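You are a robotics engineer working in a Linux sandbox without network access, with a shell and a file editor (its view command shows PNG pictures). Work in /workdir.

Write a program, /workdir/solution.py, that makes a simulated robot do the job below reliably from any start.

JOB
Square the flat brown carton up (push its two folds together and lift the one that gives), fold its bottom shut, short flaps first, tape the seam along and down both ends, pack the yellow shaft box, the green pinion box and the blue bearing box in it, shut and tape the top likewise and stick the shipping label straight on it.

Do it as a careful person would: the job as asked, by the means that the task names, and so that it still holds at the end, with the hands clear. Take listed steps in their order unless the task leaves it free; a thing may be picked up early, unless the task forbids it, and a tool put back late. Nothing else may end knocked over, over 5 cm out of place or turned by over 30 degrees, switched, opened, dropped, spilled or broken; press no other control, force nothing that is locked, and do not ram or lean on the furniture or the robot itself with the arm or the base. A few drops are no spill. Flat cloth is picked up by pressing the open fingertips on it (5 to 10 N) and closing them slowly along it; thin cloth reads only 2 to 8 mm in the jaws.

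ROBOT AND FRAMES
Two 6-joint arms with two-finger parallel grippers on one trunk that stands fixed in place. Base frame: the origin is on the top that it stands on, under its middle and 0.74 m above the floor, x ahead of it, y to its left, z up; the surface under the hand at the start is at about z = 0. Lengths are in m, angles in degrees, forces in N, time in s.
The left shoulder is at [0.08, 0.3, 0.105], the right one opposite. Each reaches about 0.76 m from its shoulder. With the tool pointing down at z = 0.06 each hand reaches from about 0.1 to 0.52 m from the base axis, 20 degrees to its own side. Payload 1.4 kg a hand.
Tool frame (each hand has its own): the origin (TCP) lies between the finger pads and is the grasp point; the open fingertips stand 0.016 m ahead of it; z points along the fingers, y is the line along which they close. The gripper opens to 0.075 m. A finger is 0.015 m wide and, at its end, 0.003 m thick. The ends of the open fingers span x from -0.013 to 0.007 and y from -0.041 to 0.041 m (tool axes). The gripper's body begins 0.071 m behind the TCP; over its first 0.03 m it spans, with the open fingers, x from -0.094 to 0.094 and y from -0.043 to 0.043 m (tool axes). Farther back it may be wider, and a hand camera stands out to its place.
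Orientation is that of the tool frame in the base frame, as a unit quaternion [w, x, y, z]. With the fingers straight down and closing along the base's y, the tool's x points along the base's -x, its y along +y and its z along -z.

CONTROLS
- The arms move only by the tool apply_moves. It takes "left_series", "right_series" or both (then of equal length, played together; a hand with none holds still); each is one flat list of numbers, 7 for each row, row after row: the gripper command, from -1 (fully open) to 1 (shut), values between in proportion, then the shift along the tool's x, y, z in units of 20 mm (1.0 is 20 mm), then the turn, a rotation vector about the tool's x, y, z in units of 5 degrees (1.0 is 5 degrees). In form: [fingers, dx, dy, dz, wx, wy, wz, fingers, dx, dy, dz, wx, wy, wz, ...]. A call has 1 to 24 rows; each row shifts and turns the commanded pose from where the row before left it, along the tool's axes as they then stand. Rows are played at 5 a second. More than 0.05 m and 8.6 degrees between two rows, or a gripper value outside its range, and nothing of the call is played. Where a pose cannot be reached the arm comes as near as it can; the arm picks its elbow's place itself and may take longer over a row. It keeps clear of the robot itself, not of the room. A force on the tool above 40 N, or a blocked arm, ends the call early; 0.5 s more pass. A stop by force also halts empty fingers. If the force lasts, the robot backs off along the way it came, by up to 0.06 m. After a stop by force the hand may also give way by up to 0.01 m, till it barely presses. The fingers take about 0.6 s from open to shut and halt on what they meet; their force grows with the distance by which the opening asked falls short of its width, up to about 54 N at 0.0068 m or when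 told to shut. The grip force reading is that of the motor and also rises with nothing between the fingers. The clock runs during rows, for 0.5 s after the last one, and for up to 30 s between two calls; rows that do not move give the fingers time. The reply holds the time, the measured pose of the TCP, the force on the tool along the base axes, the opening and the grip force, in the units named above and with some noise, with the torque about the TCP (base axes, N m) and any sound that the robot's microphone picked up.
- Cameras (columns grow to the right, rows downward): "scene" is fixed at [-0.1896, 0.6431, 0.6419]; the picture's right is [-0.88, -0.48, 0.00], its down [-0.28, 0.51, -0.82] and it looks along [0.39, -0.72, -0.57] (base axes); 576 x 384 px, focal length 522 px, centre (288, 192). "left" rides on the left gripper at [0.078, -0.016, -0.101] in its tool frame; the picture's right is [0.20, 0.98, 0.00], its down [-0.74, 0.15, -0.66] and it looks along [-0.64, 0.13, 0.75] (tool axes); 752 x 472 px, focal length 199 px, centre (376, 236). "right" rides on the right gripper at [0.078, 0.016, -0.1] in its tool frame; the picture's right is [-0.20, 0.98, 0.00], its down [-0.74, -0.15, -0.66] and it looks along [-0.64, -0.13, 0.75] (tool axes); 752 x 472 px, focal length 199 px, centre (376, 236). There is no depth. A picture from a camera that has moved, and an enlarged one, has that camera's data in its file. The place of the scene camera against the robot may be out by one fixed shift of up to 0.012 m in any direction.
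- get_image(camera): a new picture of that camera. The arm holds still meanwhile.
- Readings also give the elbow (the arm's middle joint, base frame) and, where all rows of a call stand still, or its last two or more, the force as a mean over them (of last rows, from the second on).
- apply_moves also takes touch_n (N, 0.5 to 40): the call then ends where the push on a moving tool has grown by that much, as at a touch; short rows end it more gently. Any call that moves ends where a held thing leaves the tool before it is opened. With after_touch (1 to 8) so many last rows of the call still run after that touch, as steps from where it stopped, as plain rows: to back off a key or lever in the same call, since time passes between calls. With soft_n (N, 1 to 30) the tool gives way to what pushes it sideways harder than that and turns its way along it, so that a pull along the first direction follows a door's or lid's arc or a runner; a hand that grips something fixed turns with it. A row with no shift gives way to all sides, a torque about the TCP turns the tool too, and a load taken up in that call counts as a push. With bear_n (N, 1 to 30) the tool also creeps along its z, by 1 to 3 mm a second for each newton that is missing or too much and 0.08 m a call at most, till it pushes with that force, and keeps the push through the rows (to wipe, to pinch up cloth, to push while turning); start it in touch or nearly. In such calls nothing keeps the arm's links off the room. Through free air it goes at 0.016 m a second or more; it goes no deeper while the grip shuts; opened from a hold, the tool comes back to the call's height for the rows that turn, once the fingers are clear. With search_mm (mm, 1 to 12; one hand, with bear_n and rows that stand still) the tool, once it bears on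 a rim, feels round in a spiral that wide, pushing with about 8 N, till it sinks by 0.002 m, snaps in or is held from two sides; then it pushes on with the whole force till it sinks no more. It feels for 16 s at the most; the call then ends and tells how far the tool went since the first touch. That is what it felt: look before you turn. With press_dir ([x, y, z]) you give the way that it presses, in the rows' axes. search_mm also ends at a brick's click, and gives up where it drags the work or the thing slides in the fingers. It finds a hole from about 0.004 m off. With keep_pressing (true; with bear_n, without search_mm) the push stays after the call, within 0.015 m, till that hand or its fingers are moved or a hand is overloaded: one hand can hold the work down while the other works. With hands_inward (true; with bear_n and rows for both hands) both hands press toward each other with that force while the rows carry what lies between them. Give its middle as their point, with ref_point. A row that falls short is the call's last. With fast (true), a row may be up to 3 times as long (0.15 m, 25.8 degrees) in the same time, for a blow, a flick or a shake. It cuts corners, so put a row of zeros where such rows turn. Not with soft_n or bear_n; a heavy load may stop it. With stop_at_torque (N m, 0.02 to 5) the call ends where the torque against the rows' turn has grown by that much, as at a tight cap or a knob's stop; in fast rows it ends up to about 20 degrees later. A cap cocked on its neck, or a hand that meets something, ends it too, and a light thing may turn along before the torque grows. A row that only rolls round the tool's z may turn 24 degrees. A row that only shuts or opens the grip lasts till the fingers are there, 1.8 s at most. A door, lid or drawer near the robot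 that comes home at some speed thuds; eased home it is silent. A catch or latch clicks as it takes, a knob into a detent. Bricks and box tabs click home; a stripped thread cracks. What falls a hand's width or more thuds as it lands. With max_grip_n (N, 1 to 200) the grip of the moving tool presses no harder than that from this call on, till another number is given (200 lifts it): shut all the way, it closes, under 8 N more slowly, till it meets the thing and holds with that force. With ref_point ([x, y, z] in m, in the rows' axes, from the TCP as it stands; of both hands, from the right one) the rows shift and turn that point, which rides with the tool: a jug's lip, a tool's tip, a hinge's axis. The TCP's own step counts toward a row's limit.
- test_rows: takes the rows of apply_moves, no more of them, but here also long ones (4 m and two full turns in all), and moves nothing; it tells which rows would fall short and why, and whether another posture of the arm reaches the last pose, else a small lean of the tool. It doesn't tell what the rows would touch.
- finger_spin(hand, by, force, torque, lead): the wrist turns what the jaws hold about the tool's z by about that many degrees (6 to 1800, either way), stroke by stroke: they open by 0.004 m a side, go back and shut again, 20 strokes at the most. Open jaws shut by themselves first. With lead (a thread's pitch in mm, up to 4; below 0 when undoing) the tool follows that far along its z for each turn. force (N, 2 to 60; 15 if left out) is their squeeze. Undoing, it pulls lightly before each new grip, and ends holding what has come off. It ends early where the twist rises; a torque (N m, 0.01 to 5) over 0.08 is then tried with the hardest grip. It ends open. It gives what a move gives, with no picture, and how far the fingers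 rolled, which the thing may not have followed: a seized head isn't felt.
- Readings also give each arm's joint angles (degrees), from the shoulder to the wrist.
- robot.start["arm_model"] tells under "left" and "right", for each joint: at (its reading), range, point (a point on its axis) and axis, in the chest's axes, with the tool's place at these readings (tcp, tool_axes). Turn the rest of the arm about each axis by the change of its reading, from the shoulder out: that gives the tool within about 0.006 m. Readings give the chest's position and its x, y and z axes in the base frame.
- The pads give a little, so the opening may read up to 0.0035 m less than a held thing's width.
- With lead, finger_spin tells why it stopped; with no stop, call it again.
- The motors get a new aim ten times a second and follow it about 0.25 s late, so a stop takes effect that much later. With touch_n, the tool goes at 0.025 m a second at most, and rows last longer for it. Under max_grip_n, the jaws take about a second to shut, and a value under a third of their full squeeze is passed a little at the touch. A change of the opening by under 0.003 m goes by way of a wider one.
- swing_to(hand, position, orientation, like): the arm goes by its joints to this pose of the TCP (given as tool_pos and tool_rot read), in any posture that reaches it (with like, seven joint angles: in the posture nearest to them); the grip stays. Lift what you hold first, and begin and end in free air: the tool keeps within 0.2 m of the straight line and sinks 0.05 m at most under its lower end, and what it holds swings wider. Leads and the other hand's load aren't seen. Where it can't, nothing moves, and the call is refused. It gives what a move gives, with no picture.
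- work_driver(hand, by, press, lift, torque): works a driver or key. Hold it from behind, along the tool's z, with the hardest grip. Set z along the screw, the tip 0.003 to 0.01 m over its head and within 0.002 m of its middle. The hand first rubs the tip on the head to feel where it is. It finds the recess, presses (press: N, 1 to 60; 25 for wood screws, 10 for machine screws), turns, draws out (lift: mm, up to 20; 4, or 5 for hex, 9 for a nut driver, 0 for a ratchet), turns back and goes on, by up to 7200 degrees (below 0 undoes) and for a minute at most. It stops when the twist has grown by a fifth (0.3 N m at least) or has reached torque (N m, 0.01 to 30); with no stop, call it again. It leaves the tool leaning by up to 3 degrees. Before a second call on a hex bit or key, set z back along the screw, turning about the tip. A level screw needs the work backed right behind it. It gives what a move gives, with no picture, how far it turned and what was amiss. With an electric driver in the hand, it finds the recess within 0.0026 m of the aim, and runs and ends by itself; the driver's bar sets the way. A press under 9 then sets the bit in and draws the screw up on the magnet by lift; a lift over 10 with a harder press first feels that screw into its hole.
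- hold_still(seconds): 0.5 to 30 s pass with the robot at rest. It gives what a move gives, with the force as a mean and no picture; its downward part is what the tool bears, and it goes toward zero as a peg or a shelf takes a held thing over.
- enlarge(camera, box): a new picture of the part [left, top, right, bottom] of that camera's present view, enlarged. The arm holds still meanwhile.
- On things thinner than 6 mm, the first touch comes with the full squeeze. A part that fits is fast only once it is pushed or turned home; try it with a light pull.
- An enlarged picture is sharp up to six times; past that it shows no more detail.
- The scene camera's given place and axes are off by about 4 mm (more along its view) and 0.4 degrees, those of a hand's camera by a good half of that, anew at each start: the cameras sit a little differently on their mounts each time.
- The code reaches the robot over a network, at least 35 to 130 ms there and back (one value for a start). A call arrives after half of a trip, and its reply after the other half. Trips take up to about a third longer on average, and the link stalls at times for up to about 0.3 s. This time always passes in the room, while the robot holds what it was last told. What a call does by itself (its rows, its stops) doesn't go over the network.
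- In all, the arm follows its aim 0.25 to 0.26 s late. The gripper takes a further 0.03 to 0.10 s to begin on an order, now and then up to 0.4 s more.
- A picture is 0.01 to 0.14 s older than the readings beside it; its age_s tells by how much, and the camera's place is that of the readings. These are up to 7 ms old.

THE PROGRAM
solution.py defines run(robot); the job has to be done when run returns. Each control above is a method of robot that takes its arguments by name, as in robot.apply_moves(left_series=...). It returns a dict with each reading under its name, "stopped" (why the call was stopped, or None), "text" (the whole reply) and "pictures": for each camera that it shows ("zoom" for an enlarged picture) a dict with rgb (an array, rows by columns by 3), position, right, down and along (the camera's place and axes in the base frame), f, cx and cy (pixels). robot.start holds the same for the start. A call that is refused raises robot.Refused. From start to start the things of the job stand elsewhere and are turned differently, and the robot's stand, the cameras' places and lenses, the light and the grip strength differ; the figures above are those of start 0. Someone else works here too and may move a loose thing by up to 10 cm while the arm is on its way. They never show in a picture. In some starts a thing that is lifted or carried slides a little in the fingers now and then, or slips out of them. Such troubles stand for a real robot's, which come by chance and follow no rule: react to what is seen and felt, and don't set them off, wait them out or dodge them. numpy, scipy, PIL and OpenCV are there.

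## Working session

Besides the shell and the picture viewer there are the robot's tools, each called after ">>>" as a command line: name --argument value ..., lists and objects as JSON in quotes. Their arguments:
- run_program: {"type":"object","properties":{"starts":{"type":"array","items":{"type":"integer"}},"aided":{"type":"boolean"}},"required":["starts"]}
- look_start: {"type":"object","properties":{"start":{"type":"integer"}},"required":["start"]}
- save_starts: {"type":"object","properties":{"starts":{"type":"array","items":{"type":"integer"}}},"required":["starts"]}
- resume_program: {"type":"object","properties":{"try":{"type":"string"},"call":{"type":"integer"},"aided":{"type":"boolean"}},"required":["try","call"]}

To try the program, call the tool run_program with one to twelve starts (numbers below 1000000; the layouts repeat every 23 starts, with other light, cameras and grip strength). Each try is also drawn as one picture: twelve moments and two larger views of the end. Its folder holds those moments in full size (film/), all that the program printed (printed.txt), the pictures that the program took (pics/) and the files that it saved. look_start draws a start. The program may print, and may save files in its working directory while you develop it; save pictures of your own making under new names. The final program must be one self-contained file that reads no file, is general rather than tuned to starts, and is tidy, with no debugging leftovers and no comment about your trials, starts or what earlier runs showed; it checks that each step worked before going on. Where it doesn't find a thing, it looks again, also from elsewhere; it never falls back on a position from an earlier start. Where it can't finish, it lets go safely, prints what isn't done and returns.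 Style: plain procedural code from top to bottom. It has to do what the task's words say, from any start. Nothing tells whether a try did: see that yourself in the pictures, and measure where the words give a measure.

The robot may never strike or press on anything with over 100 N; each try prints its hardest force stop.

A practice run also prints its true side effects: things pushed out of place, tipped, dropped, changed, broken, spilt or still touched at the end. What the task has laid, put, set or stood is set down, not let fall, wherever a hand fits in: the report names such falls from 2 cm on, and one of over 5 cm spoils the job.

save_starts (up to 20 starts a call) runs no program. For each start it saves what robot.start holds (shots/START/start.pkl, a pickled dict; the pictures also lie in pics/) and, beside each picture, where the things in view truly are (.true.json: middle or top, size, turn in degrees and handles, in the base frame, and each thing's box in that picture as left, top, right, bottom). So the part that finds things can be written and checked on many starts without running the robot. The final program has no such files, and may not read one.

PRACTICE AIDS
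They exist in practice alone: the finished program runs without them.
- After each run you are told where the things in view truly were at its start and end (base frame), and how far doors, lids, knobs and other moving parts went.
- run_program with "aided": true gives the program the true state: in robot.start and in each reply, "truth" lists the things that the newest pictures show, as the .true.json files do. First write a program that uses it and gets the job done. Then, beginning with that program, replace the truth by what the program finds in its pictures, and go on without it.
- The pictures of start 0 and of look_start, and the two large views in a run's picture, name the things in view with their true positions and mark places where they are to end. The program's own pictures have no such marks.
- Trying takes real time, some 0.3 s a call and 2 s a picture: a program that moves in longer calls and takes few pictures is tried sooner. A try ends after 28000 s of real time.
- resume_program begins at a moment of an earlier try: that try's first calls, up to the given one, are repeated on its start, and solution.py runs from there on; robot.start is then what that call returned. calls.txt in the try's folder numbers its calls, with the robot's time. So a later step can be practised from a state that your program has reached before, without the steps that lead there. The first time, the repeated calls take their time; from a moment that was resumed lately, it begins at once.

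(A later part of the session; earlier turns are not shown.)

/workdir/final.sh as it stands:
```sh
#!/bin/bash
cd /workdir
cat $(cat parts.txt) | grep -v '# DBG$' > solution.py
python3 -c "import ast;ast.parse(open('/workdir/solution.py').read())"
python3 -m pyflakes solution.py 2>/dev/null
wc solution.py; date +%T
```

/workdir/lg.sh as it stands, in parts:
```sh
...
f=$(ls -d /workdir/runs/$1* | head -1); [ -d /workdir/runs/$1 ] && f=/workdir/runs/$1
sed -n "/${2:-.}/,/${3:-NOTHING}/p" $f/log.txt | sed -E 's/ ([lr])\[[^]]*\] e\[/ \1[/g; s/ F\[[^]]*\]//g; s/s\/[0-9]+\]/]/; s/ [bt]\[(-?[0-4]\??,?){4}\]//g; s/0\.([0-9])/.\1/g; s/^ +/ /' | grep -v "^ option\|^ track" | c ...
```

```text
truly, at the end (base frame, m): flat brown carton middle [0.285, -0.07, 0.052], turned -156.0 degrees; shipping label middle [0.262, -0.032, 0.105], turned -66.0 degrees; flat brown carton left top flap middle [0.319, 0.039, 0.099], turned to 90.0 degrees (shut 90.0, open 0.0); flat brown carton back top flap middle [0.226, 0.046, 0.103], turned to 90.0 degrees (shut 90.0, open 0.0); flat brown carton front top flap middle [0.267, -0.03, 0.103], turned to 90.2 degrees (shut 90.0, open 0.0); flat brown carton back wall middle [0.208, 0.086, 0.052], turned to 92.2 degrees (shut 90.0, open 0.0); flat brown carton left wall middle [0.358, 0.058, 0.052], turned to 87.8 degrees (shut 90.0, open 0.0); flat brown carton right top flap middle [0.174, -0.023, 0.099], turned to 90.0 degrees (shut 90.0, open 0.0)
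truly, parts that move: flat brown carton back bottom flap turns from 90 (shut) to 0 (open) degrees: 0 at the start, 0 to 90.3 on the way, 90 at the end; flat brown carton front bottom flap turns from 90 (shut) to 0 (open) degrees: 0 at the start, 0 to 90.3 on the way, 90 at the end; flat brown carton left bottom flap turns from 90 (shut) to 0 (open) degrees: 0 at the start, 0 to 148.3 on the way, 89.7 at the end; flat brown carton back wall turns from 90 (shut) to 0 (open) degrees: 178 at the start, 45 to 178 on the way, 92.2 at the end; flat brown carton left wall turns from 90 (shut) to 0 (open) degrees: 2 at the start, 2 to 135 on the way, 87.8 at the end; flat brown carton back top flap turns from 90 (shut) to 0 (open) degrees: 0 at the start, -1.2 to 90.3 on the way, 90 at the end; flat brown carton front top flap turns from 90 (shut) to 0 (open) degrees: 0 at the start, -0.1 to 90.3 on the way, 90.2 at the end; flat brown carton left top flap turns from 90 (shut) to 0 (open) degrees: 0 at the start, 0 to 127.1 on the way, 90 at the end

start 263: the program ran to its end; ended at 850 s after 531 calls; force stops 0; side effects: none; picture: runs/090_start263/film.png
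truly, at the start (base frame, m): yellow shaft box middle [0.13, -0.134, 0.017], turned -11.0 degrees; flat brown carton inside top [0.28, 0.155, 0.089], turned 90.0 degrees; green pinion box middle [0.375, -0.13, 0.015], turned 85.0 degrees; shipping label middle [0.092, 0.55, 0.075], turned 90.0 degrees; flat brown carton back bottom flap middle [0.329, 0.325, 0.012], turned to 0.0 degrees (shut 90.0, open 0.0); flat brown carton front bottom flap middle [0.329, 0.155, 0.002], turned to 0.0 degrees (shut 90.0, open 0.0); flat brown carton back wall middle [0.235, 0.325, 0.012], turned to 178.0 degrees (shut 90.0, open 0.0); flat brown carton left bottom flap middle [0.325, 0.12, 0.009], turned to 0.0 degrees (shut 90.0, open 0.0); flat brown carton left wall middle [0.235, 0.12, 0.009], turned to 2.0 degrees (shut 90.0, open 0.0); flat brown carton back top flap middle [0.141, 0.325, 0.012], turned to 0.0 degrees (shut 90.0, open 0.0); flat brown carton front top flap middle [0.141, 0.155, 0.002], turned to 0.0 degrees (shut 90.0, open 0.0); flat brown carton left top flap middle [0.145, 0.12, 0.009], turned to 0.0 degrees (shut 90.0, open 0.0); red tape gun middle [0.28, 0.636, 0.029], turned -82.0 degrees; label feeder middle [0.059, 0.55, 0.038], turned 90.0 degrees
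truly, at the end (base frame, m): flat brown carton middle [0.275, -0.071, 0.052], turned -153.0 degrees; shipping label middle [0.245, -0.028, 0.105], turned -61.0 degrees; flat brown carton left top flap middle [0.306, 0.041, 0.099], turned to 89.9 degrees (shut 90.0, open 0.0); flat brown carton front top flap middle [0.256, -0.032, 0.103], turned to 90.2 degrees (shut 90.0, open 0.0); flat brown carton back top flap middle [0.215, 0.045, 0.103], turned to 90.0 degrees (shut 90.0, open 0.0); flat brown carton left wall middle [0.344, 0.061, 0.052], turned to 89.2 degrees (shut 90.0, open 0.0); flat brown carton right top flap middle [0.165, -0.028, 0.098], turned to 91.5 degrees (shut 90.0, open 0.0); flat brown carton back wall middle [0.195, 0.084, 0.052], turned to 90.8 degrees (shut 90.0, open 0.0)
truly, parts that move: flat brown carton back bottom flap turns from 90 (shut) to 0 (open) degrees: 0 at the start, 0 to 90.3 on the way, 90 at the end; flat brown carton front bottom flap turns from 90 (shut) to 0 (open) degrees: 0 at the start, 0 to 90.3 on the way, 90 at the end; flat brown carton back wall turns from 90 (shut) to 0 (open) degrees: 178 at the start, 45 to 178 on the way, 90.8 at the end; flat brown carton left bottom flap turns from 90 (shut) to 0 (open) degrees: 0 at the start, 0 to 147.4 on the way, 89.8 at the end; flat brown carton left wall turns from 90 (shut) to 0 (open) degrees: 2 at the start, 2 to 135 on the way, 89.2 at the end; flat brown carton back top flap turns from 90 (shut) to 0 (open) degrees: 0 at the start, -1.5 to 90.3 on the way, 90 at the end; flat brown carton front top flap turns from 90 (shut) to 0 (open) degrees: 0 at the start, -1 to 90.3 on the way, 90.2 at the end; flat brown carton left top flap turns from 90 (shut)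 to 0 (open) degrees: 0 at the start, 0 to 126.2 on the way, 89.9 at the end

start 264: the program ran to its end; ended at 881 s after 540 calls; force stops 0; side effects: none; picture: runs/090_start264/film.png
truly, at the start (base frame, m): yellow shaft box middle [0.23, -0.067, 0.017], turned 133.0 degrees; flat brown carton inside top [0.23, 0.155, 0.089], turned 90.0 degrees; green pinion box middle [0.283, -0.255, 0.015], turned -67.0 degrees; blue bearing box middle [0.162, -0.211, 0.01], turned 132.0 degrees; shipping label middle [0.042, 0.55, 0.075], turned 90.0 degrees; flat brown carton back bottom flap middle [0.279, 0.325, 0.012], turned to 0.0 degrees (shut 90.0, open 0.0); flat brown carton front bottom flap middle [0.279, 0.155, 0.002], turned to 0.0 degrees (shut 90.0, open 0.0); flat brown carton back wall middle [0.185, 0.325, 0.012], turned to 178.0 degrees (shut 90.0, open 0.0); flat brown carton left bottom flap middle [0.275, 0.12, 0.009], turned to 0.0 degrees (shut 90.0, open 0.0); flat brown carton left wall middle [0.185, 0.12, 0.009], turned to 2.0 degrees (shut 90.0, open 0.0); flat brown carton back top flap middle [0.091, 0.325, 0.012], turned to 0.0 degrees (shut 90.0, open 0.0); flat brown carton front top flap middle [0.091, 0.155, 0.002], turned to 0.0 degrees (shut 90.0, open 0.0); flat brown carton left top flap middle [0.095, 0.12, 0.009], turned to 0.0 degrees (shut 90.0, open 0.0); red tape gun middle [0.23, 0.636, 0.029], turned -82.0 degrees
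truly, at the end (base frame, m): flat brown carton middle [0.287, -0.071, 0.052], turned -153.0 degrees; shipping label middle [0.257, -0.041, 0.105], turned -61.0 degrees; flat brown carton left top flap middle [0.316, 0.04, 0.099], turned to 89.9 degrees (shut 90.0, open 0.0); flat brown carton back top flap middle [0.222, 0.043, 0.103], turned to 90.0 degrees (shut 90.0, open 0.0); flat brown carton front top flap middle [0.267, -0.032, 0.103], turned to 90.2 degrees (shut 90.0, open 0.0); flat brown carton back wall middle [0.203, 0.081, 0.052], turned to 92.0 degrees (shut 90.0, open 0.0); flat brown carton left wall middle [0.353, 0.061, 0.052], turned to 88.0 degrees (shut 90.0, open 0.0); flat brown carton right top flap middle [0.174, -0.03, 0.098], turned to 91.9 degrees (shut 90.0, open 0.0)
truly, parts that move: flat brown carton back bottom flap turns from 90 (shut) to 0 (open) degrees: 0 at the start, 0 to 90.3 on the way, 90 at the end; flat brown carton front bottom flap turns from 90 (shut) to 0 (open) degrees: 0 at the start, 0 to 90.3 on the way, 90 at the end; flat brown carton back wall turns from 90 (shut) to 0 (open) degrees: 178 at the start, 45 to 178 on the way, 92 at the end; flat brown carton left bottom flap turns from 90 (shut) to 0 (open) degrees: 0 at the start, 0 to 148.1 on the way, 89.7 at the end; flat brown carton left wall turns from 90 (shut) to 0 (open) degrees: 2 at the start, 2 to 135 on the way, 88 at the end; flat brown carton back top flap turns from 90 (shut) to 0 (open) degrees: 0 at the start, -1 to 90.3 on the way, 90 at the end; flat brown carton front top flap turns from 90 (shut) to 0 (open) degrees: 0 at the start, -1.7 to 90.3 on the way, 90.2 at the end; flat brown carton left top flap turns from 90 (shut) to 0 (open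) degrees: 0 at the start, 0 to 125 on the way, 89.9 at the end

start 265: the program ran to its end; ended at 1131 s after 714 calls; force stops 0; side effects: none; picture: runs/090_start265/film.png
truly, at the start (base frame, m): yellow shaft box middle [0.287, 0.074, 0.017], turned 4.0 degrees; flat brown carton inside top [0.167, -0.148, 0.089], turned -107.0 degrees; green pinion box middle [0.115, 0.106, 0.015], turned -97.0 degrees; blue bearing box middle [0.237, 0.246, 0.01], turned -160.0 degrees; shipping label middle [0.309, -0.507, 0.075], turned -126.0 degrees; flat brown carton back top flap middle [0.251, -0.35, 0.012], turned to 0.0 degrees (shut 90.0, open 0.0); flat brown carton front top flap middle [0.299, -0.188, 0.002], turned to 0.0 degrees (shut 90.0, open 0.0); flat brown carton back wall middle [0.161, -0.324, 0.012], turned to 178.0 degrees (shut 90.0, open 0.0); flat brown carton left top flap middle [0.306, -0.153, 0.009], turned to 0.0 degrees (shut 90.0, open 0.0); leaflet middle [0.478, -0.202, 0.133], turned -87.0 degrees; flat brown carton left wall middle [0.22, -0.127, 0.009], turned to 2.0 degrees (shut 90.0, open 0.0); label feeder middle [0.336, -0.526, 0.038], turned -126.0 degrees; flat brown carton back bottom flap middle [0.071, -0.297, 0.012], turned to 0.0 degrees (shut 90.0, open 0.0); flat brown carton front bottom flap middle [0.12, -0.134, 0.002], turned to 0.0 degrees (shut 90.0, open 0.0); flat brown carton left bottom flap middle [0.133, -0.101, 0.009], turned to 0.0 degrees (shut 90.0, open 0.0); red tape gun middle [0.131, -0.615, 0.029], turned 103.0 degrees
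truly, at the end (base frame, m): flat brown carton middle [0.141, 0.214, 0.052], turned 75.0 degrees; shipping label middle [0.189, 0.195, 0.105], turned -15.0 degrees; flat brown carton right top flap middle [0.246, 0.268, 0.099], turned to 89.9 degrees (shut 90.0, open 0.0); flat brown carton back top flap middle [0.267, 0.181, 0.103], turned to 90.0 degrees (shut 90.0, open 0.0); flat brown carton front top flap middle [0.182, 0.203, 0.103], turned to 90.2 degrees (shut 90.0, open 0.0); flat brown carton right wall middle [0.257, 0.31, 0.052], turned to 89.2 degrees (shut 90.0, open 0.0); flat brown carton left top flap middle [0.203, 0.116, 0.099], turned to 89.9 degrees (shut 90.0, open 0.0); flat brown carton back wall middle [0.309, 0.17, 0.052], turned to 90.8 degrees (shut 90.0, open 0.0); leaflet middle [0.479, -0.184, 0.133], turned -85.0 degrees; flat brown carton left wall middle [0.193, 0.074, 0.052], turned to 89.2 degrees (shut 90.0, open 0.0)
truly, parts that move: flat brown carton back top flap turns from 90 (shut) to 0 (open) degrees: 0 at the start, -1 to 90.3 on the way, 90 at the end; flat brown carton front top flap turns from 90 (shut) to 0 (open) degrees: 0 at the start, -1.5 to 90.3 on the way, 90.2 at the end; flat brown carton back wall turns from 90 (shut) to 0 (open) degrees: 178 at the start, 45 to 178 on the way, 90.8 at the end; flat brown carton left top flap turns from 90 (shut) to 0 (open) degrees: 0 at the start, 0 to 148.1 on the way, 89.9 at the end; flat brown carton left wall turns from 90 (shut) to 0 (open) degrees: 2 at the start, 2 to 135 on the way, 89.2 at the end; flat brown carton back bottom flap turns from 90 (shut) to 0 (open) degrees: 0 at the start, -0.8 to 90.3 on the way, 90 at the end; flat brown carton front bottom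 flap turns from 90 (shut) to 0 (open) degrees: 0 at the start, 0 to 90.3 on the way, 90 at the end; flat brown carton left bottom flap turns from 90 (shut) to 0 (open) degrees: 0 at the start, 0 to 152.5 on the way, 89.7 at the end

start 266: the program ran to its end; ended at 824 s after 509 calls; force stops 0; side effects: none; picture: runs/090_start266/film.png
truly, at the start (base frame, m): flat brown carton middle [0.185, 0.155, 0.002], turned 90.0 degrees; yellow shaft box middle [0.288, -0.213, 0.017], turned 74.0 degrees; flat brown carton inside top [0.23, 0.155, 0.089], turned 90.0 degrees; green pinion box middle [0.194, -0.046, 0.015], turned 143.0 degrees; blue bearing box middle [0.135, -0.189, 0.01], turned -52.0 degrees; shipping label middle [0.042, 0.55, 0.075], turned 90.0 degrees; flat brown carton back bottom flap middle [0.279, 0.325, 0.012], turned to 0.0 degrees (shut 90.0, open 0.0); flat brown carton front bottom flap middle [0.279, 0.155, 0.002], turned to 0.0 degrees (shut 90.0, open 0.0); flat brown carton back wall middle [0.185, 0.325, 0.012], turned to 178.0 degrees (shut 90.0, open 0.0); flat brown carton left bottom flap middle [0.275, 0.12, 0.009], turned to 0.0 degrees (shut 90.0, open 0.0); flat brown carton left wall middle [0.185, 0.12, 0.009], turned to 2.0 degrees (shut 90.0, open 0.0); flat brown carton back top flap middle [0.091, 0.325, 0.012], turned to 0.0 degrees (shut 90.0, open 0.0); flat brown carton front top flap middle [0.091, 0.155, 0.002], turned to 0.0 degrees (shut 90.0, open 0.0); red tape gun middle [0.23, 0.636, 0.029], turned -82.0 degrees; flat brown carton left top flap middle [0.095, 0.12, 0.009], turned to 0.0 degrees (shut 90.0, open 0.0)
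truly, at the end (base frame, m): flat brown carton middle [0.283, -0.079, 0.052], turned -154.0 degrees; shipping label middle [0.253, -0.042, 0.105], turned -64.0 degrees; flat brown carton front top flap middle [0.264, -0.04, 0.103], turned to 90.0 degrees (shut 90.0, open 0.0); flat brown carton left top flap middle [0.314, 0.032, 0.099], turned to 89.7 degrees (shut 90.0, open 0.0); flat brown carton back top flap middle [0.222, 0.036, 0.103], turned to 90.0 degrees (shut 90.0, open 0.0); flat brown carton right top flap middle [0.172, -0.036, 0.098], turned to 91.6 degrees (shut 90.0, open 0.0); flat brown carton left wall middle [0.352, 0.051, 0.052], turned to 88.5 degrees (shut 90.0, open 0.0); flat brown carton back wall middle [0.203, 0.075, 0.053], turned to 91.5 degrees (shut 90.0, open 0.0)
truly, parts that move: flat brown carton back bottom flap turns from 90 (shut) to 0 (open) degrees: 0 at the start, 0 to 90.3 on the way, 90 at the end; flat brown carton front bottom flap turns from 90 (shut) to 0 (open) degrees: 0 at the start, 0 to 90.3 on the way, 90 at the end; flat brown carton back wall turns from 90 (shut) to 0 (open) degrees: 178 at the start, 45 to 178 on the way, 91.5 at the end; flat brown carton left bottom flap turns from 90 (shut) to 0 (open) degrees: 0 at the start, 0 to 147.8 on the way, 89.8 at the end; flat brown carton left wall turns from 90 (shut) to 0 (open) degrees: 2 at the start, 2 to 135 on the way, 88.5 at the end; flat brown carton back top flap turns from 90 (shut) to 0 (open) degrees: 0 at the start, -1.4 to 90.3 on the way, 90 at the end; flat brown carton front top flap turns from 90 (shut) to 0 (open) degrees: 0 at the start, -1.3 to 90.3 on the way, 90 at the end; flat brown carton left top flap turns from 90 (shut) to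 0 (open) degrees: 0 at the start, 0 to 124.8 on the way, 89.7 at the end

start 267: the program ran to its end; ended at 880 s after 544 calls; force stops 0; side effects: none; picture: runs/090_start267/film.png
truly, at the start (base frame, m): flat brown carton middle [0.185, 0.155, 0.002], turned 90.0 degrees; yellow shaft box middle [0.157, -0.061, 0.017], turned -165.0 degrees; flat brown carton inside top [0.23, 0.155, 0.089], turned 90.0 degrees; green pinion box middle [0.156, -0.228, 0.015], turned -81.0 degrees; blue bearing box middle [0.285, -0.07, 0.01], turned 96.0 degrees; shipping label middle [0.042, 0.55, 0.075], turned 90.0 degrees; flat brown carton back bottom flap middle [0.279, 0.325, 0.012], turned to 0.0 degrees (shut 90.0, open 0.0); flat brown carton front bottom flap middle [0.279, 0.155, 0.002], turned to 0.0 degrees (shut 90.0, open 0.0); flat brown carton back wall middle [0.185, 0.325, 0.012], turned to 178.0 degrees (shut 90.0, open 0.0); flat brown carton left bottom flap middle [0.275, 0.12, 0.009], turned to 0.0 degrees (shut 90.0, open 0.0); flat brown carton left wall middle [0.185, 0.12, 0.009], turned to 2.0 degrees (shut 90.0, open 0.0); flat brown carton back top flap middle [0.091, 0.325, 0.012], turned to 0.0 degrees (shut 90.0, open 0.0); flat brown carton front top flap middle [0.091, 0.155, 0.002], turned to 0.0 degrees (shut 90.0, open 0.0); red tape gun middle [0.23, 0.636, 0.029], turned -82.0 degrees; flat brown carton left top flap middle [0.095, 0.12, 0.009], turned to 0.0 degrees (shut 90.0, open 0.0)
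truly, at the end (base frame, m): flat brown carton middle [0.289, -0.074, 0.052], turned -155.0 degrees; shipping label middle [0.251, -0.05, 0.105], turned -63.0 degrees; flat brown carton left top flap middle [0.322, 0.036, 0.099], turned to 89.8 degrees (shut 90.0, open 0.0); flat brown carton back top flap middle [0.23, 0.042, 0.103], turned to 90.0 degrees (shut 90.0, open 0.0); flat brown carton front top flap middle [0.271, -0.035, 0.103], turned to 90.1 degrees (shut 90.0, open 0.0); flat brown carton back wall middle [0.212, 0.082, 0.052], turned to 91.6 degrees (shut 90.0, open 0.0); flat brown carton right top flap middle [0.178, -0.028, 0.099], turned to 89.8 degrees (shut 90.0, open 0.0); flat brown carton left wall middle [0.361, 0.055, 0.052], turned to 88.4 degrees (shut 90.0, open 0.0)
truly, parts that move: flat brown carton back bottom flap turns from 90 (shut) to 0 (open) degrees: 0 at the start, 0 to 90.3 on the way, 90 at the end; flat brown carton front bottom flap turns from 90 (shut) to 0 (open) degrees: 0 at the start, 0 to 90.3 on the way, 90 at the end; flat brown carton back wall turns from 90 (shut) to 0 (open) degrees: 178 at the start, 45 to 178 on the way, 91.6 at the end; flat brown carton left bottom flap turns from 90 (shut) to 0 (open) degrees: 0 at the start, 0 to 148.5 on the way, 89.8 at the end; flat brown carton left wall turns from 90 (shut) to 0 (open) degrees: 2 at the start, 2 to 135 on the way, 88.4 at the end; flat brown carton back top flap turns from 90 (shut) to 0 (open) degrees: 0 at the start, -1.2 to 90.3 on the way, 90 at the end; flat brown carton front top flap turns from 90 (shut) to 0 (open) degrees: 0 at the start, -1.7 to 90.3 on the way, 90.1 at the end; flat brown carton left top flap turns from 90 (shut)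 to 0 (open) degrees: 0 at the start, 0 to 118.7 on the way, 89.8 at the end

start 268: the program ran to its end; ended at 925 s after 567 calls; force stops 0; side effects: none; picture: runs/090_start268/film.png
truly, at the start (base frame, m): yellow shaft box middle [0.323, 0.015, 0.017], turned 2.0 degrees; flat brown carton inside top [0.28, 0.205, 0.089], turned 90.0 degrees; green pinion box middle [0.379, -0.182, 0.015], turned -117.0 degrees; blue bearing box middle [0.176, -0.156, 0.01], turned -129.0 degrees; shipping label middle [0.092, 0.6, 0.075], turned 90.0 degrees; flat brown carton back bottom flap middle [0.329, 0.375, 0.012], turned to 0.0 degrees (shut 90.0, open 0.0); flat brown carton front bottom flap middle [0.329, 0.205, 0.002], turned to 0.0 degrees (shut 90.0, open 0.0); flat brown carton left bottom flap middle [0.325, 0.17, 0.009], turned to 0.0 degrees (shut 90.0, open 0.0); flat brown carton back wall middle [0.235, 0.375, 0.012], turned to 178.0 degrees (shut 90.0, open 0.0); flat brown carton left wall middle [0.235, 0.17, 0.009], turned to 2.0 degrees (shut 90.0, open 0.0); flat brown carton back top flap middle [0.141, 0.375, 0.012], turned to 0.0 degrees (shut 90.0, open 0.0); flat brown carton front top flap middle [0.141, 0.205, 0.002], turned to 0.0 degrees (shut 90.0, open 0.0); flat brown carton left top flap middle [0.145, 0.17, 0.009], turned to 0.0 degrees (shut 90.0, open 0.0); red tape gun middle [0.28, 0.686, 0.029], turned -82.0 degrees
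truly, at the end (base frame, m): flat brown carton middle [0.283, -0.073, 0.052], turned -154.0 degrees; shipping label middle [0.263, -0.034, 0.105], turned -64.0 degrees; flat brown carton back top flap middle [0.228, 0.046, 0.103], turned to 90.0 degrees (shut 90.0, open 0.0); flat brown carton left top flap middle [0.317, 0.04, 0.099], turned to 89.9 degrees (shut 90.0, open 0.0); flat brown carton front top flap middle [0.265, -0.034, 0.103], turned to 90.2 degrees (shut 90.0, open 0.0); flat brown carton back wall middle [0.209, 0.085, 0.052], turned to 89.8 degrees (shut 90.0, open 0.0); flat brown carton left wall middle [0.356, 0.059, 0.052], turned to 90.2 degrees (shut 90.0, open 0.0); flat brown carton right top flap middle [0.175, -0.028, 0.098], turned to 91.3 degrees (shut 90.0, open 0.0)
truly, parts that move: flat brown carton back bottom flap turns from 90 (shut) to 0 (open) degrees: 0 at the start, -1.4 to 90.3 on the way, 90 at the end; flat brown carton front bottom flap turns from 90 (shut) to 0 (open) degrees: 0 at the start, -1.5 to 90.3 on the way, 90 at the end; flat brown carton left bottom flap turns from 90 (shut) to 0 (open) degrees: 0 at the start, 0 to 143.7 on the way, 89.8 at the end; flat brown carton back wall turns from 90 (shut) to 0 (open) degrees: 178 at the start, 45 to 178 on the way, 89.8 at the end; flat brown carton left wall turns from 90 (shut) to 0 (open) degrees: 2 at the start, 2 to 135 on the way, 90.2 at the end; flat brown carton back top flap turns from 90 (shut) to 0 (open) degrees: 0 at the start, -0.9 to 90.3 on the way, 90 at the end; flat brown carton front top flap turns from 90 (shut) to 0 (open) degrees: 0 at the start, -1.6 to 90.3 on the way, 90.2 at the end; flat brown carton left top flap turns from 90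 (shut) to 0 (open) degrees: 0 at the start, 0 to 126.7 on the way, 89.9 at the end

start 269: the program ran to its end; ended at 904 s after 536 calls; force stops 0; side effects: none; picture: runs/090_start269/film.png
truly, at the start (base frame, m): flat brown carton middle [0.185, 0.155, 0.002], turned 90.0 degrees; yellow shaft box middle [0.186, -0.221, 0.017], turned -93.0 degrees; flat brown carton inside top [0.23, 0.155, 0.089], turned 90.0 degrees; green pinion box middle [0.11, -0.139, 0.015], turned 66.0 degrees; blue bearing box middle [0.257, -0.051, 0.01], turned 169.0 degrees; shipping label middle [0.042, 0.55, 0.075], turned 90.0 degrees; flat brown carton back bottom flap middle [0.279, 0.325, 0.012], turned to 0.0 degrees (shut 90.0, open 0.0); flat brown carton front bottom flap middle [0.279, 0.155, 0.002], turned to 0.0 degrees (shut 90.0, open 0.0); flat brown carton back wall middle [0.185, 0.325, 0.012], turned to 178.0 degrees (shut 90.0, open 0.0); flat brown carton left bottom flap middle [0.275, 0.12, 0.009], turned to 0.0 degrees (shut 90.0, open 0.0); flat brown carton left wall middle [0.185, 0.12, 0.009], turned to 2.0 degrees (shut 90.0, open 0.0); flat brown carton back top flap middle [0.091, 0.325, 0.012], turned to 0.0 degrees (shut 90.0, open 0.0); flat brown carton front top flap middle [0.091, 0.155, 0.002], turned to 0.0 degrees (shut 90.0, open 0.0); red tape gun middle [0.23, 0.636, 0.029], turned -82.0 degrees; flat brown carton left top flap middle [0.095, 0.12, 0.009], turned to 0.0 degrees (shut 90.0, open 0.0)
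truly, at the end (base frame, m): flat brown carton middle [0.285, -0.073, 0.052], turned -154.0 degrees; shipping label middle [0.255, -0.037, 0.105], turned -63.0 degrees; flat brown carton left top flap middle [0.316, 0.037, 0.099], turned to 89.9 degrees (shut 90.0, open 0.0); flat brown carton back top flap middle [0.223, 0.042, 0.103], turned to 90.0 degrees (shut 90.0, open 0.0); flat brown carton front top flap middle [0.266, -0.034, 0.103], turned to 90.1 degrees (shut 90.0, open 0.0); flat brown carton back wall middle [0.204, 0.081, 0.052], turned to 92.3 degrees (shut 90.0, open 0.0); flat brown carton right top flap middle [0.173, -0.029, 0.099], turned to 90.7 degrees (shut 90.0, open 0.0); flat brown carton left wall middle [0.354, 0.057, 0.052], turned to 87.7 degrees (shut 90.0, open 0.0)
truly, parts that move: flat brown carton back bottom flap turns from 90 (shut) to 0 (open) degrees: 0 at the start, 0 to 90.3 on the way, 90 at the end; flat brown carton front bottom flap turns from 90 (shut) to 0 (open) degrees: 0 at the start, 0 to 90.3 on the way, 90 at the end; flat brown carton back wall turns from 90 (shut) to 0 (open) degrees: 178 at the start, 45 to 178 on the way, 92.3 at the end; flat brown carton left bottom flap turns from 90 (shut) to 0 (open) degrees: 0 at the start, 0 to 153 on the way, 89.8 at the end; flat brown carton left wall turns from 90 (shut) to 0 (open) degrees: 2 at the start, 2 to 135 on the way, 87.7 at the end; flat brown carton back top flap turns from 90 (shut) to 0 (open) degrees: 0 at the start, -1.4 to 90.3 on the way, 90 at the end; flat brown carton front top flap turns from 90 (shut) to 0 (open) degrees: 0 at the start, -1.9 to 90.3 on the way, 90.1 at the end; flat brown carton left top flap turns from 90 (shut)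 to 0 (open) degrees: 0 at the start, 0 to 126.8 on the way, 89.9 at the end

start 270: the program ran to its end; ended at 896 s after 525 calls; force stops 0; side effects: none; picture: runs/090_start270/film.png
truly, at the start (base frame, m): flat brown carton middle [0.185, 0.155, 0.002], turned 90.0 degrees; yellow shaft box middle [0.15, -0.211, 0.017], turned 100.0 degrees; flat brown carton inside top [0.23, 0.155, 0.089], turned 90.0 degrees; green pinion box middle [0.253, -0.086, 0.015], turned 151.0 degrees; blue bearing box middle [0.152, -0.046, 0.01], turned 171.0 degrees; shipping label middle [0.042, 0.55, 0.075], turned 90.0 degrees; flat brown carton back bottom flap middle [0.279, 0.325, 0.012], turned to 0.0 degrees (shut 90.0, open 0.0); flat brown carton front bottom flap middle [0.279, 0.155, 0.002], turned to 0.0 degrees (shut 90.0, open 0.0); flat brown carton back wall middle [0.185, 0.325, 0.012], turned to 178.0 degrees (shut 90.0, open 0.0); flat brown carton left bottom flap middle [0.275, 0.12, 0.009], turned to 0.0 degrees (shut 90.0, open 0.0); flat brown carton left wall middle [0.185, 0.12, 0.009], turned to 2.0 degrees (shut 90.0, open 0.0); flat brown carton back top flap middle [0.091, 0.325, 0.012], turned to 0.0 degrees (shut 90.0, open 0.0); flat brown carton front top flap middle [0.091, 0.155, 0.002], turned to 0.0 degrees (shut 90.0, open 0.0); flat brown carton left top flap middle [0.095, 0.12, 0.009], turned to 0.0 degrees (shut 90.0, open 0.0); red tape gun middle [0.23, 0.636, 0.029], turned -82.0 degrees
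truly, at the end (base frame, m): flat brown carton middle [0.282, -0.077, 0.052], turned -156.0 degrees; shipping label middle [0.252, -0.04, 0.105], turned -65.0 degrees; flat brown carton back top flap middle [0.223, 0.04, 0.103], turned to 90.0 degrees (shut 90.0, open 0.0); flat brown carton front top flap middle [0.265, -0.037, 0.103], turned to 90.2 degrees (shut 90.0, open 0.0); flat brown carton left top flap middle [0.317, 0.032, 0.099], turned to 89.9 degrees (shut 90.0, open 0.0); flat brown carton back wall middle [0.206, 0.079, 0.052], turned to 92.3 degrees (shut 90.0, open 0.0); flat brown carton right top flap middle [0.171, -0.029, 0.099], turned to 89.9 degrees (shut 90.0, open 0.0); flat brown carton left wall middle [0.355, 0.051, 0.052], turned to 87.7 degrees (shut 90.0, open 0.0)
truly, parts that move: flat brown carton back bottom flap turns from 90 (shut) to 0 (open) degrees: 0 at the start, 0 to 90.3 on the way, 90 at the end; flat brown carton front bottom flap turns from 90 (shut) to 0 (open) degrees: 0 at the start, 0 to 90.3 on the way, 90 at the end; flat brown carton back wall turns from 90 (shut) to 0 (open) degrees: 178 at the start, 45 to 178 on the way, 92.3 at the end; flat brown carton left bottom flap turns from 90 (shut) to 0 (open) degrees: 0 at the start, 0 to 148.1 on the way, 89.8 at the end; flat brown carton left wall turns from 90 (shut) to 0 (open) degrees: 2 at the start, 2 to 135 on the way, 87.7 at the end; flat brown carton back top flap turns from 90 (shut) to 0 (open) degrees: 0 at the start, -1.4 to 90.3 on the way, 90 at the end; flat brown carton front top flap turns from 90 (shut) to 0 (open) degrees: 0 at the start, -0.1 to 90.3 on the way, 90.2 at the end; flat brown carton left top flap turns from 90 (shut)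 to 0 (open) degrees: 0 at the start, 0 to 125.2 on the way, 89.9 at the end
```

```bash
cd /workdir && ./final.sh; for s in 259 260 261 262 263 264 265 266 267 268 269 270; do echo -n "$s: "; grep -h "under-crease\|   crease \|      flaps\|Could not\|^Done\|Not done\|stop: aside" runs/090_start$s/log.txt | sed -E 's/ +/ /g; s/88, //g' | tail -n +3 | tr '\n' ';' | cut -c1-260; echo; done; python astride.py 090 | grep -v "lagx\|lagz\|bx\|bz\|fx\|fz" | cut -c1-170
```

```text
  2408  14350 110164 solution.py
18:02:54
259:  under-crease 51; flaps [50, 50] [25, 50] 8.0; crease [25, 50];Done.;

260:  under-crease 53; flaps [50, 50] [25, 50] 6.0; crease [25, 50];Done.;

261:  under-crease 54; flaps [50, 50] [25, 50] 7.2; crease [25, 50];Done.;

262:  under-crease 52; flaps [50, 50] [25, 50] 6.7; crease [25, 50];Done.;

263:  under-crease 50; flaps [50, 50] [25, 50] 7.5; crease [25, 50];Done.;

264:  under-crease 52; flaps [50, 50] [25, 50] 7.5; crease [25, 50];Done.;

265:  crease [0, 28]; under-crease 51; flaps [50, 50] [50, 25] 7.0; crease [50, 25];Done.;

266:  under-crease 55; flaps [50, 50] [25, 50] 6.5; crease [25, 50];Done.;

267:  crease [28, 0]; under-crease 52; flaps [50, 50] [25, 50] 8.5; crease [25, 50];Done.;

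268:  under-crease 59; flaps [50, 50] [25, 50] 6.5; crease [25, 50];Done.;

269:  under-crease 61; flaps [50, 50] [25, 50] 3.0; crease [25, 50];Done.;

270:  under-crease 57; flaps [50, 50] [25, 50] 5.5; crease [25, 50];Done.;

   lagy [-9. -6. -4. -2.  1.  3.  7.]
   by [24. 24. 28. 30. 33. 34. 35.]
   fy [-38. -37. -34. -31. -29. -26. -25.]
   f1 [51. 51. 52. 52. 52. 52. 53.]
   f3 [51. 52. 52. 52. 53. 53. 53.]
   mvx [-0. -0.  0.  0.  0.  1.  1.]
   mvy [-2. -2. -1.  0.  0.  0.  1.]
```

```bash
cd /workdir && cp solution.py final_091.py && rm -rf /tmp/src_091 && cp -r src /tmp/src_091 && grep -c "DBG\|truth\|pickle\|open(" solution.py
```

```text
0
```

>>> run_program --starts '[271,272,273,274,275,276,277,278,279,280,281,282]'

```text
start 271: the program ran to its end; ended at 841 s after 523 calls; force stops 0; side effects: none; picture: runs/091_start271/film.png
truly, at the start (base frame, m): flat brown carton middle [0.235, 0.205, 0.002], turned 90.0 degrees; yellow shaft box middle [0.118, -0.111, 0.017], turned -150.0 degrees; flat brown carton inside top [0.28, 0.205, 0.089], turned 90.0 degrees; green pinion box middle [0.227, 0.028, 0.015], turned 129.0 degrees; blue bearing box middle [0.348, -0.197, 0.01], turned -6.0 degrees; shipping label middle [0.092, 0.6, 0.075], turned 90.0 degrees; flat brown carton back bottom flap middle [0.329, 0.375, 0.012], turned to 0.0 degrees (shut 90.0, open 0.0); flat brown carton front bottom flap middle [0.329, 0.205, 0.002], turned to 0.0 degrees (shut 90.0, open 0.0); flat brown carton left bottom flap middle [0.325, 0.17, 0.009], turned to 0.0 degrees (shut 90.0, open 0.0); flat brown carton back wall middle [0.235, 0.375, 0.012], turned to 178.0 degrees (shut 90.0, open 0.0); flat brown carton left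 wall middle [0.235, 0.17, 0.009], turned to 2.0 degrees (shut 90.0, open 0.0); flat brown carton back top flap middle [0.141, 0.375, 0.012], turned to 0.0 degrees (shut 90.0, open 0.0); flat brown carton front top flap middle [0.141, 0.205, 0.002], turned to 0.0 degrees (shut 90.0, open 0.0); flat brown carton left top flap middle [0.145, 0.17, 0.009], turned to 0.0 degrees (shut 90.0, open 0.0); red tape gun middle [0.28, 0.686, 0.029], turned -82.0 degrees
truly, at the end (base frame, m): flat brown carton middle [0.288, -0.076, 0.052], turned -154.0 degrees; shipping label middle [0.257, -0.044, 0.105], turned -64.0 degrees; flat brown carton back top flap middle [0.227, 0.04, 0.103], turned to 90.0 degrees (shut 90.0, open 0.0); flat brown carton left top flap middle [0.319, 0.035, 0.099], turned to 89.9 degrees (shut 90.0, open 0.0); flat brown carton front top flap middle [0.269, -0.037, 0.103], turned to 90.2 degrees (shut 90.0, open 0.0); flat brown carton back wall middle [0.209, 0.079, 0.052], turned to 91.4 degrees (shut 90.0, open 0.0); flat brown carton right top flap middle [0.177, -0.032, 0.099], turned to 89.9 degrees (shut 90.0, open 0.0); flat brown carton left wall middle [0.358, 0.055, 0.052], turned to 88.6 degrees (shut 90.0, open 0.0)
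truly, parts that move: flat brown carton back bottom flap turns from 90 (shut) to 0 (open) degrees: 0 at the start, 0 to 90.3 on the way, 90 at the end; flat brown carton front bottom flap turns from 90 (shut) to 0 (open) degrees: 0 at the start, 0 to 90.3 on the way, 90 at the end; flat brown carton left bottom flap turns from 90 (shut) to 0 (open) degrees: 0 at the start, 0 to 148.9 on the way, 89.7 at the end; flat brown carton back wall turns from 90 (shut) to 0 (open) degrees: 178 at the start, 45 to 178 on the way, 91.4 at the end; flat brown carton left wall turns from 90 (shut) to 0 (open) degrees: 2 at the start, 2 to 135 on the way, 88.6 at the end; flat brown carton back top flap turns from 90 (shut) to 0 (open) degrees: 0 at the start, -1.5 to 90.3 on the way, 90 at the end; flat brown carton front top flap turns from 90 (shut) to 0 (open) degrees: 0 at the start, -1.1 to 90.3 on the way, 90.2 at the end; flat brown carton left top flap turns from 90 (shut) to 0 (open) degrees: 0 at the start, 0 to 125.4 on the way, 89.9 at the end
Done.

start 272: the program ran to its end; ended at 885 s after 520 calls; force stops 0; side effects: none; picture: runs/091_start272/film.png
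truly, at the start (base frame, m): flat brown carton middle [0.235, 0.105, 0.002], turned 90.0 degrees; yellow shaft box middle [0.195, -0.24, 0.017], turned -66.0 degrees; flat brown carton inside top [0.28, 0.105, 0.089], turned 90.0 degrees; green pinion box middle [0.312, -0.3, 0.015], turned 25.0 degrees; blue bearing box middle [0.252, -0.08, 0.01], turned -102.0 degrees; shipping label middle [0.092, 0.5, 0.075], turned 90.0 degrees; flat brown carton back bottom flap middle [0.329, 0.275, 0.012], turned to 0.0 degrees (shut 90.0, open 0.0); flat brown carton back wall middle [0.235, 0.275, 0.012], turned to 178.0 degrees (shut 90.0, open 0.0); flat brown carton front bottom flap middle [0.329, 0.105, 0.002], turned to 0.0 degrees (shut 90.0, open 0.0); flat brown carton left bottom flap middle [0.325, 0.07, 0.009], turned to 0.0 degrees (shut 90.0, open 0.0); flat brown carton back top flap middle [0.141, 0.275, 0.012], turned to 0.0 degrees (shut 90.0, open 0.0); flat brown carton left wall middle [0.235, 0.07, 0.009], turned to 2.0 degrees (shut 90.0, open 0.0); red tape gun middle [0.28, 0.586, 0.029], turned -82.0 degrees; flat brown carton front top flap middle [0.141, 0.105, 0.002], turned to 0.0 degrees (shut 90.0, open 0.0); flat brown carton left top flap middle [0.145, 0.07, 0.009], turned to 0.0 degrees (shut 90.0, open 0.0); label feeder middle [0.059, 0.5, 0.038], turned 90.0 degrees
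truly, at the end (base frame, m): flat brown carton middle [0.287, -0.074, 0.052], turned -155.0 degrees; shipping label middle [0.257, -0.035, 0.105], turned -65.0 degrees; flat brown carton left top flap middle [0.32, 0.035, 0.099], turned to 89.9 degrees (shut 90.0, open 0.0); flat brown carton back top flap middle [0.227, 0.042, 0.103], turned to 90.0 degrees (shut 90.0, open 0.0); flat brown carton front top flap middle [0.269, -0.035, 0.103], turned to 90.2 degrees (shut 90.0, open 0.0); flat brown carton back wall middle [0.208, 0.081, 0.052], turned to 92.2 degrees (shut 90.0, open 0.0); flat brown carton right top flap middle [0.176, -0.028, 0.099], turned to 89.9 degrees (shut 90.0, open 0.0); flat brown carton left wall middle [0.358, 0.055, 0.052], turned to 87.8 degrees (shut 90.0, open 0.0)
truly, parts that move: flat brown carton back bottom flap turns from 90 (shut) to 0 (open) degrees: 0 at the start, -1.5 to 90.3 on the way, 90 at the end; flat brown carton back wall turns from 90 (shut) to 0 (open) degrees: 178 at the start, 45 to 178 on the way, 92.2 at the end; flat brown carton front bottom flap turns from 90 (shut) to 0 (open) degrees: 0 at the start, -1.5 to 90.3 on the way, 90 at the end; flat brown carton left bottom flap turns from 90 (shut) to 0 (open) degrees: 0 at the start, 0 to 148.3 on the way, 89.8 at the end; flat brown carton back top flap turns from 90 (shut) to 0 (open) degrees: 0 at the start, -1.1 to 90.3 on the way, 90 at the end; flat brown carton left wall turns from 90 (shut) to 0 (open) degrees: 2 at the start, 2 to 135 on the way, 87.8 at the end; flat brown carton front top flap turns from 90 (shut) to 0 (open) degrees: 0 at the start, -0.6 to 90.3 on the way, 90.2 at the end; flat brown carton left top flap turns from 90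 (shut) to 0 (open) degrees: 0 at the start, 0 to 123.3 on the way, 89.9 at the end
Done.

start 273: the program ran to its end; ended at 840 s after 515 calls; force stops 0; side effects: none; picture: runs/091_start273/film.png
truly, at the start (base frame, m): flat brown carton middle [0.185, 0.155, 0.002], turned 90.0 degrees; yellow shaft box middle [0.224, -0.195, 0.017], turned -66.0 degrees; flat brown carton inside top [0.23, 0.155, 0.089], turned 90.0 degrees; green pinion box middle [0.148, -0.038, 0.015], turned 133.0 degrees; blue bearing box middle [0.319, -0.009, 0.01], turned -179.0 degrees; shipping label middle [0.042, 0.55, 0.075], turned 90.0 degrees; flat brown carton back bottom flap middle [0.279, 0.325, 0.012], turned to 0.0 degrees (shut 90.0, open 0.0); flat brown carton front bottom flap middle [0.279, 0.155, 0.002], turned to 0.0 degrees (shut 90.0, open 0.0); flat brown carton back wall middle [0.185, 0.325, 0.012], turned to 178.0 degrees (shut 90.0, open 0.0); flat brown carton left bottom flap middle [0.275, 0.12, 0.009], turned to 0.0 degrees (shut 90.0, open 0.0); flat brown carton left wall middle [0.185, 0.12, 0.009], turned to 2.0 degrees (shut 90.0, open 0.0); flat brown carton back top flap middle [0.091, 0.325, 0.012], turned to 0.0 degrees (shut 90.0, open 0.0); flat brown carton front top flap middle [0.091, 0.155, 0.002], turned to 0.0 degrees (shut 90.0, open 0.0); flat brown carton left top flap middle [0.095, 0.12, 0.009], turned to 0.0 degrees (shut 90.0, open 0.0); red tape gun middle [0.23, 0.636, 0.029], turned -82.0 degrees
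truly, at the end (base frame, m): flat brown carton middle [0.287, -0.081, 0.052], turned -156.0 degrees; shipping label middle [0.262, -0.042, 0.105], turned -64.0 degrees; flat brown carton front top flap middle [0.269, -0.041, 0.103], turned to 90.2 degrees (shut 90.0, open 0.0); flat brown carton back top flap middle [0.227, 0.036, 0.103], turned to 90.0 degrees (shut 90.0, open 0.0); flat brown carton left top flap middle [0.321, 0.028, 0.099], turned to 89.9 degrees (shut 90.0, open 0.0); flat brown carton right top flap middle [0.176, -0.034, 0.099], turned to 89.9 degrees (shut 90.0, open 0.0); flat brown carton back wall middle [0.21, 0.075, 0.052], turned to 92.2 degrees (shut 90.0, open 0.0); flat brown carton left wall middle [0.359, 0.047, 0.052], turned to 87.8 degrees (shut 90.0, open 0.0)
truly, parts that move: flat brown carton back bottom flap turns from 90 (shut) to 0 (open) degrees: 0 at the start, -1.5 to 90.3 on the way, 90 at the end; flat brown carton front bottom flap turns from 90 (shut) to 0 (open) degrees: 0 at the start, -1.1 to 90.3 on the way, 90 at the end; flat brown carton back wall turns from 90 (shut) to 0 (open) degrees: 178 at the start, 45 to 178 on the way, 92.2 at the end; flat brown carton left bottom flap turns from 90 (shut) to 0 (open) degrees: 0 at the start, 0 to 153.1 on the way, 89.8 at the end; flat brown carton left wall turns from 90 (shut) to 0 (open) degrees: 2 at the start, 2 to 135 on the way, 87.8 at the end; flat brown carton back top flap turns from 90 (shut) to 0 (open) degrees: 0 at the start, -1.1 to 90.3 on the way, 90 at the end; flat brown carton front top flap turns from 90 (shut) to 0 (open) degrees: 0 at the start, -0.4 to 90.3 on the way, 90.2 at the end; flat brown carton left top flap turns from 90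 (shut) to 0 (open) degrees: 0 at the start, 0 to 126.5 on the way, 89.9 at the end
Done.

start 274: the program ran to its end; ended at 863 s after 511 calls; force stops 0; side effects: none; picture: runs/091_start274/film.png
truly, at the start (base frame, m): flat brown carton middle [0.185, 0.155, 0.002], turned 90.0 degrees; yellow shaft box middle [0.137, -0.092, 0.017], turned -89.0 degrees; flat brown carton inside top [0.23, 0.155, 0.089], turned 90.0 degrees; green pinion box middle [0.22, -0.183, 0.015], turned 160.0 degrees; blue bearing box middle [0.325, -0.089, 0.01], turned 13.0 degrees; shipping label middle [0.042, 0.55, 0.075], turned 90.0 degrees; flat brown carton back bottom flap middle [0.279, 0.325, 0.012], turned to 0.0 degrees (shut 90.0, open 0.0); flat brown carton front bottom flap middle [0.279, 0.155, 0.002], turned to 0.0 degrees (shut 90.0, open 0.0); flat brown carton back wall middle [0.185, 0.325, 0.012], turned to 178.0 degrees (shut 90.0, open 0.0); flat brown carton left bottom flap middle [0.275, 0.12, 0.009], turned to 0.0 degrees (shut 90.0, open 0.0); flat brown carton left wall middle [0.185, 0.12, 0.009], turned to 2.0 degrees (shut 90.0, open 0.0); flat brown carton back top flap middle [0.091, 0.325, 0.012], turned to 0.0 degrees (shut 90.0, open 0.0); flat brown carton front top flap middle [0.091, 0.155, 0.002], turned to 0.0 degrees (shut 90.0, open 0.0); red tape gun middle [0.23, 0.636, 0.029], turned -82.0 degrees; flat brown carton left top flap middle [0.095, 0.12, 0.009], turned to 0.0 degrees (shut 90.0, open 0.0)
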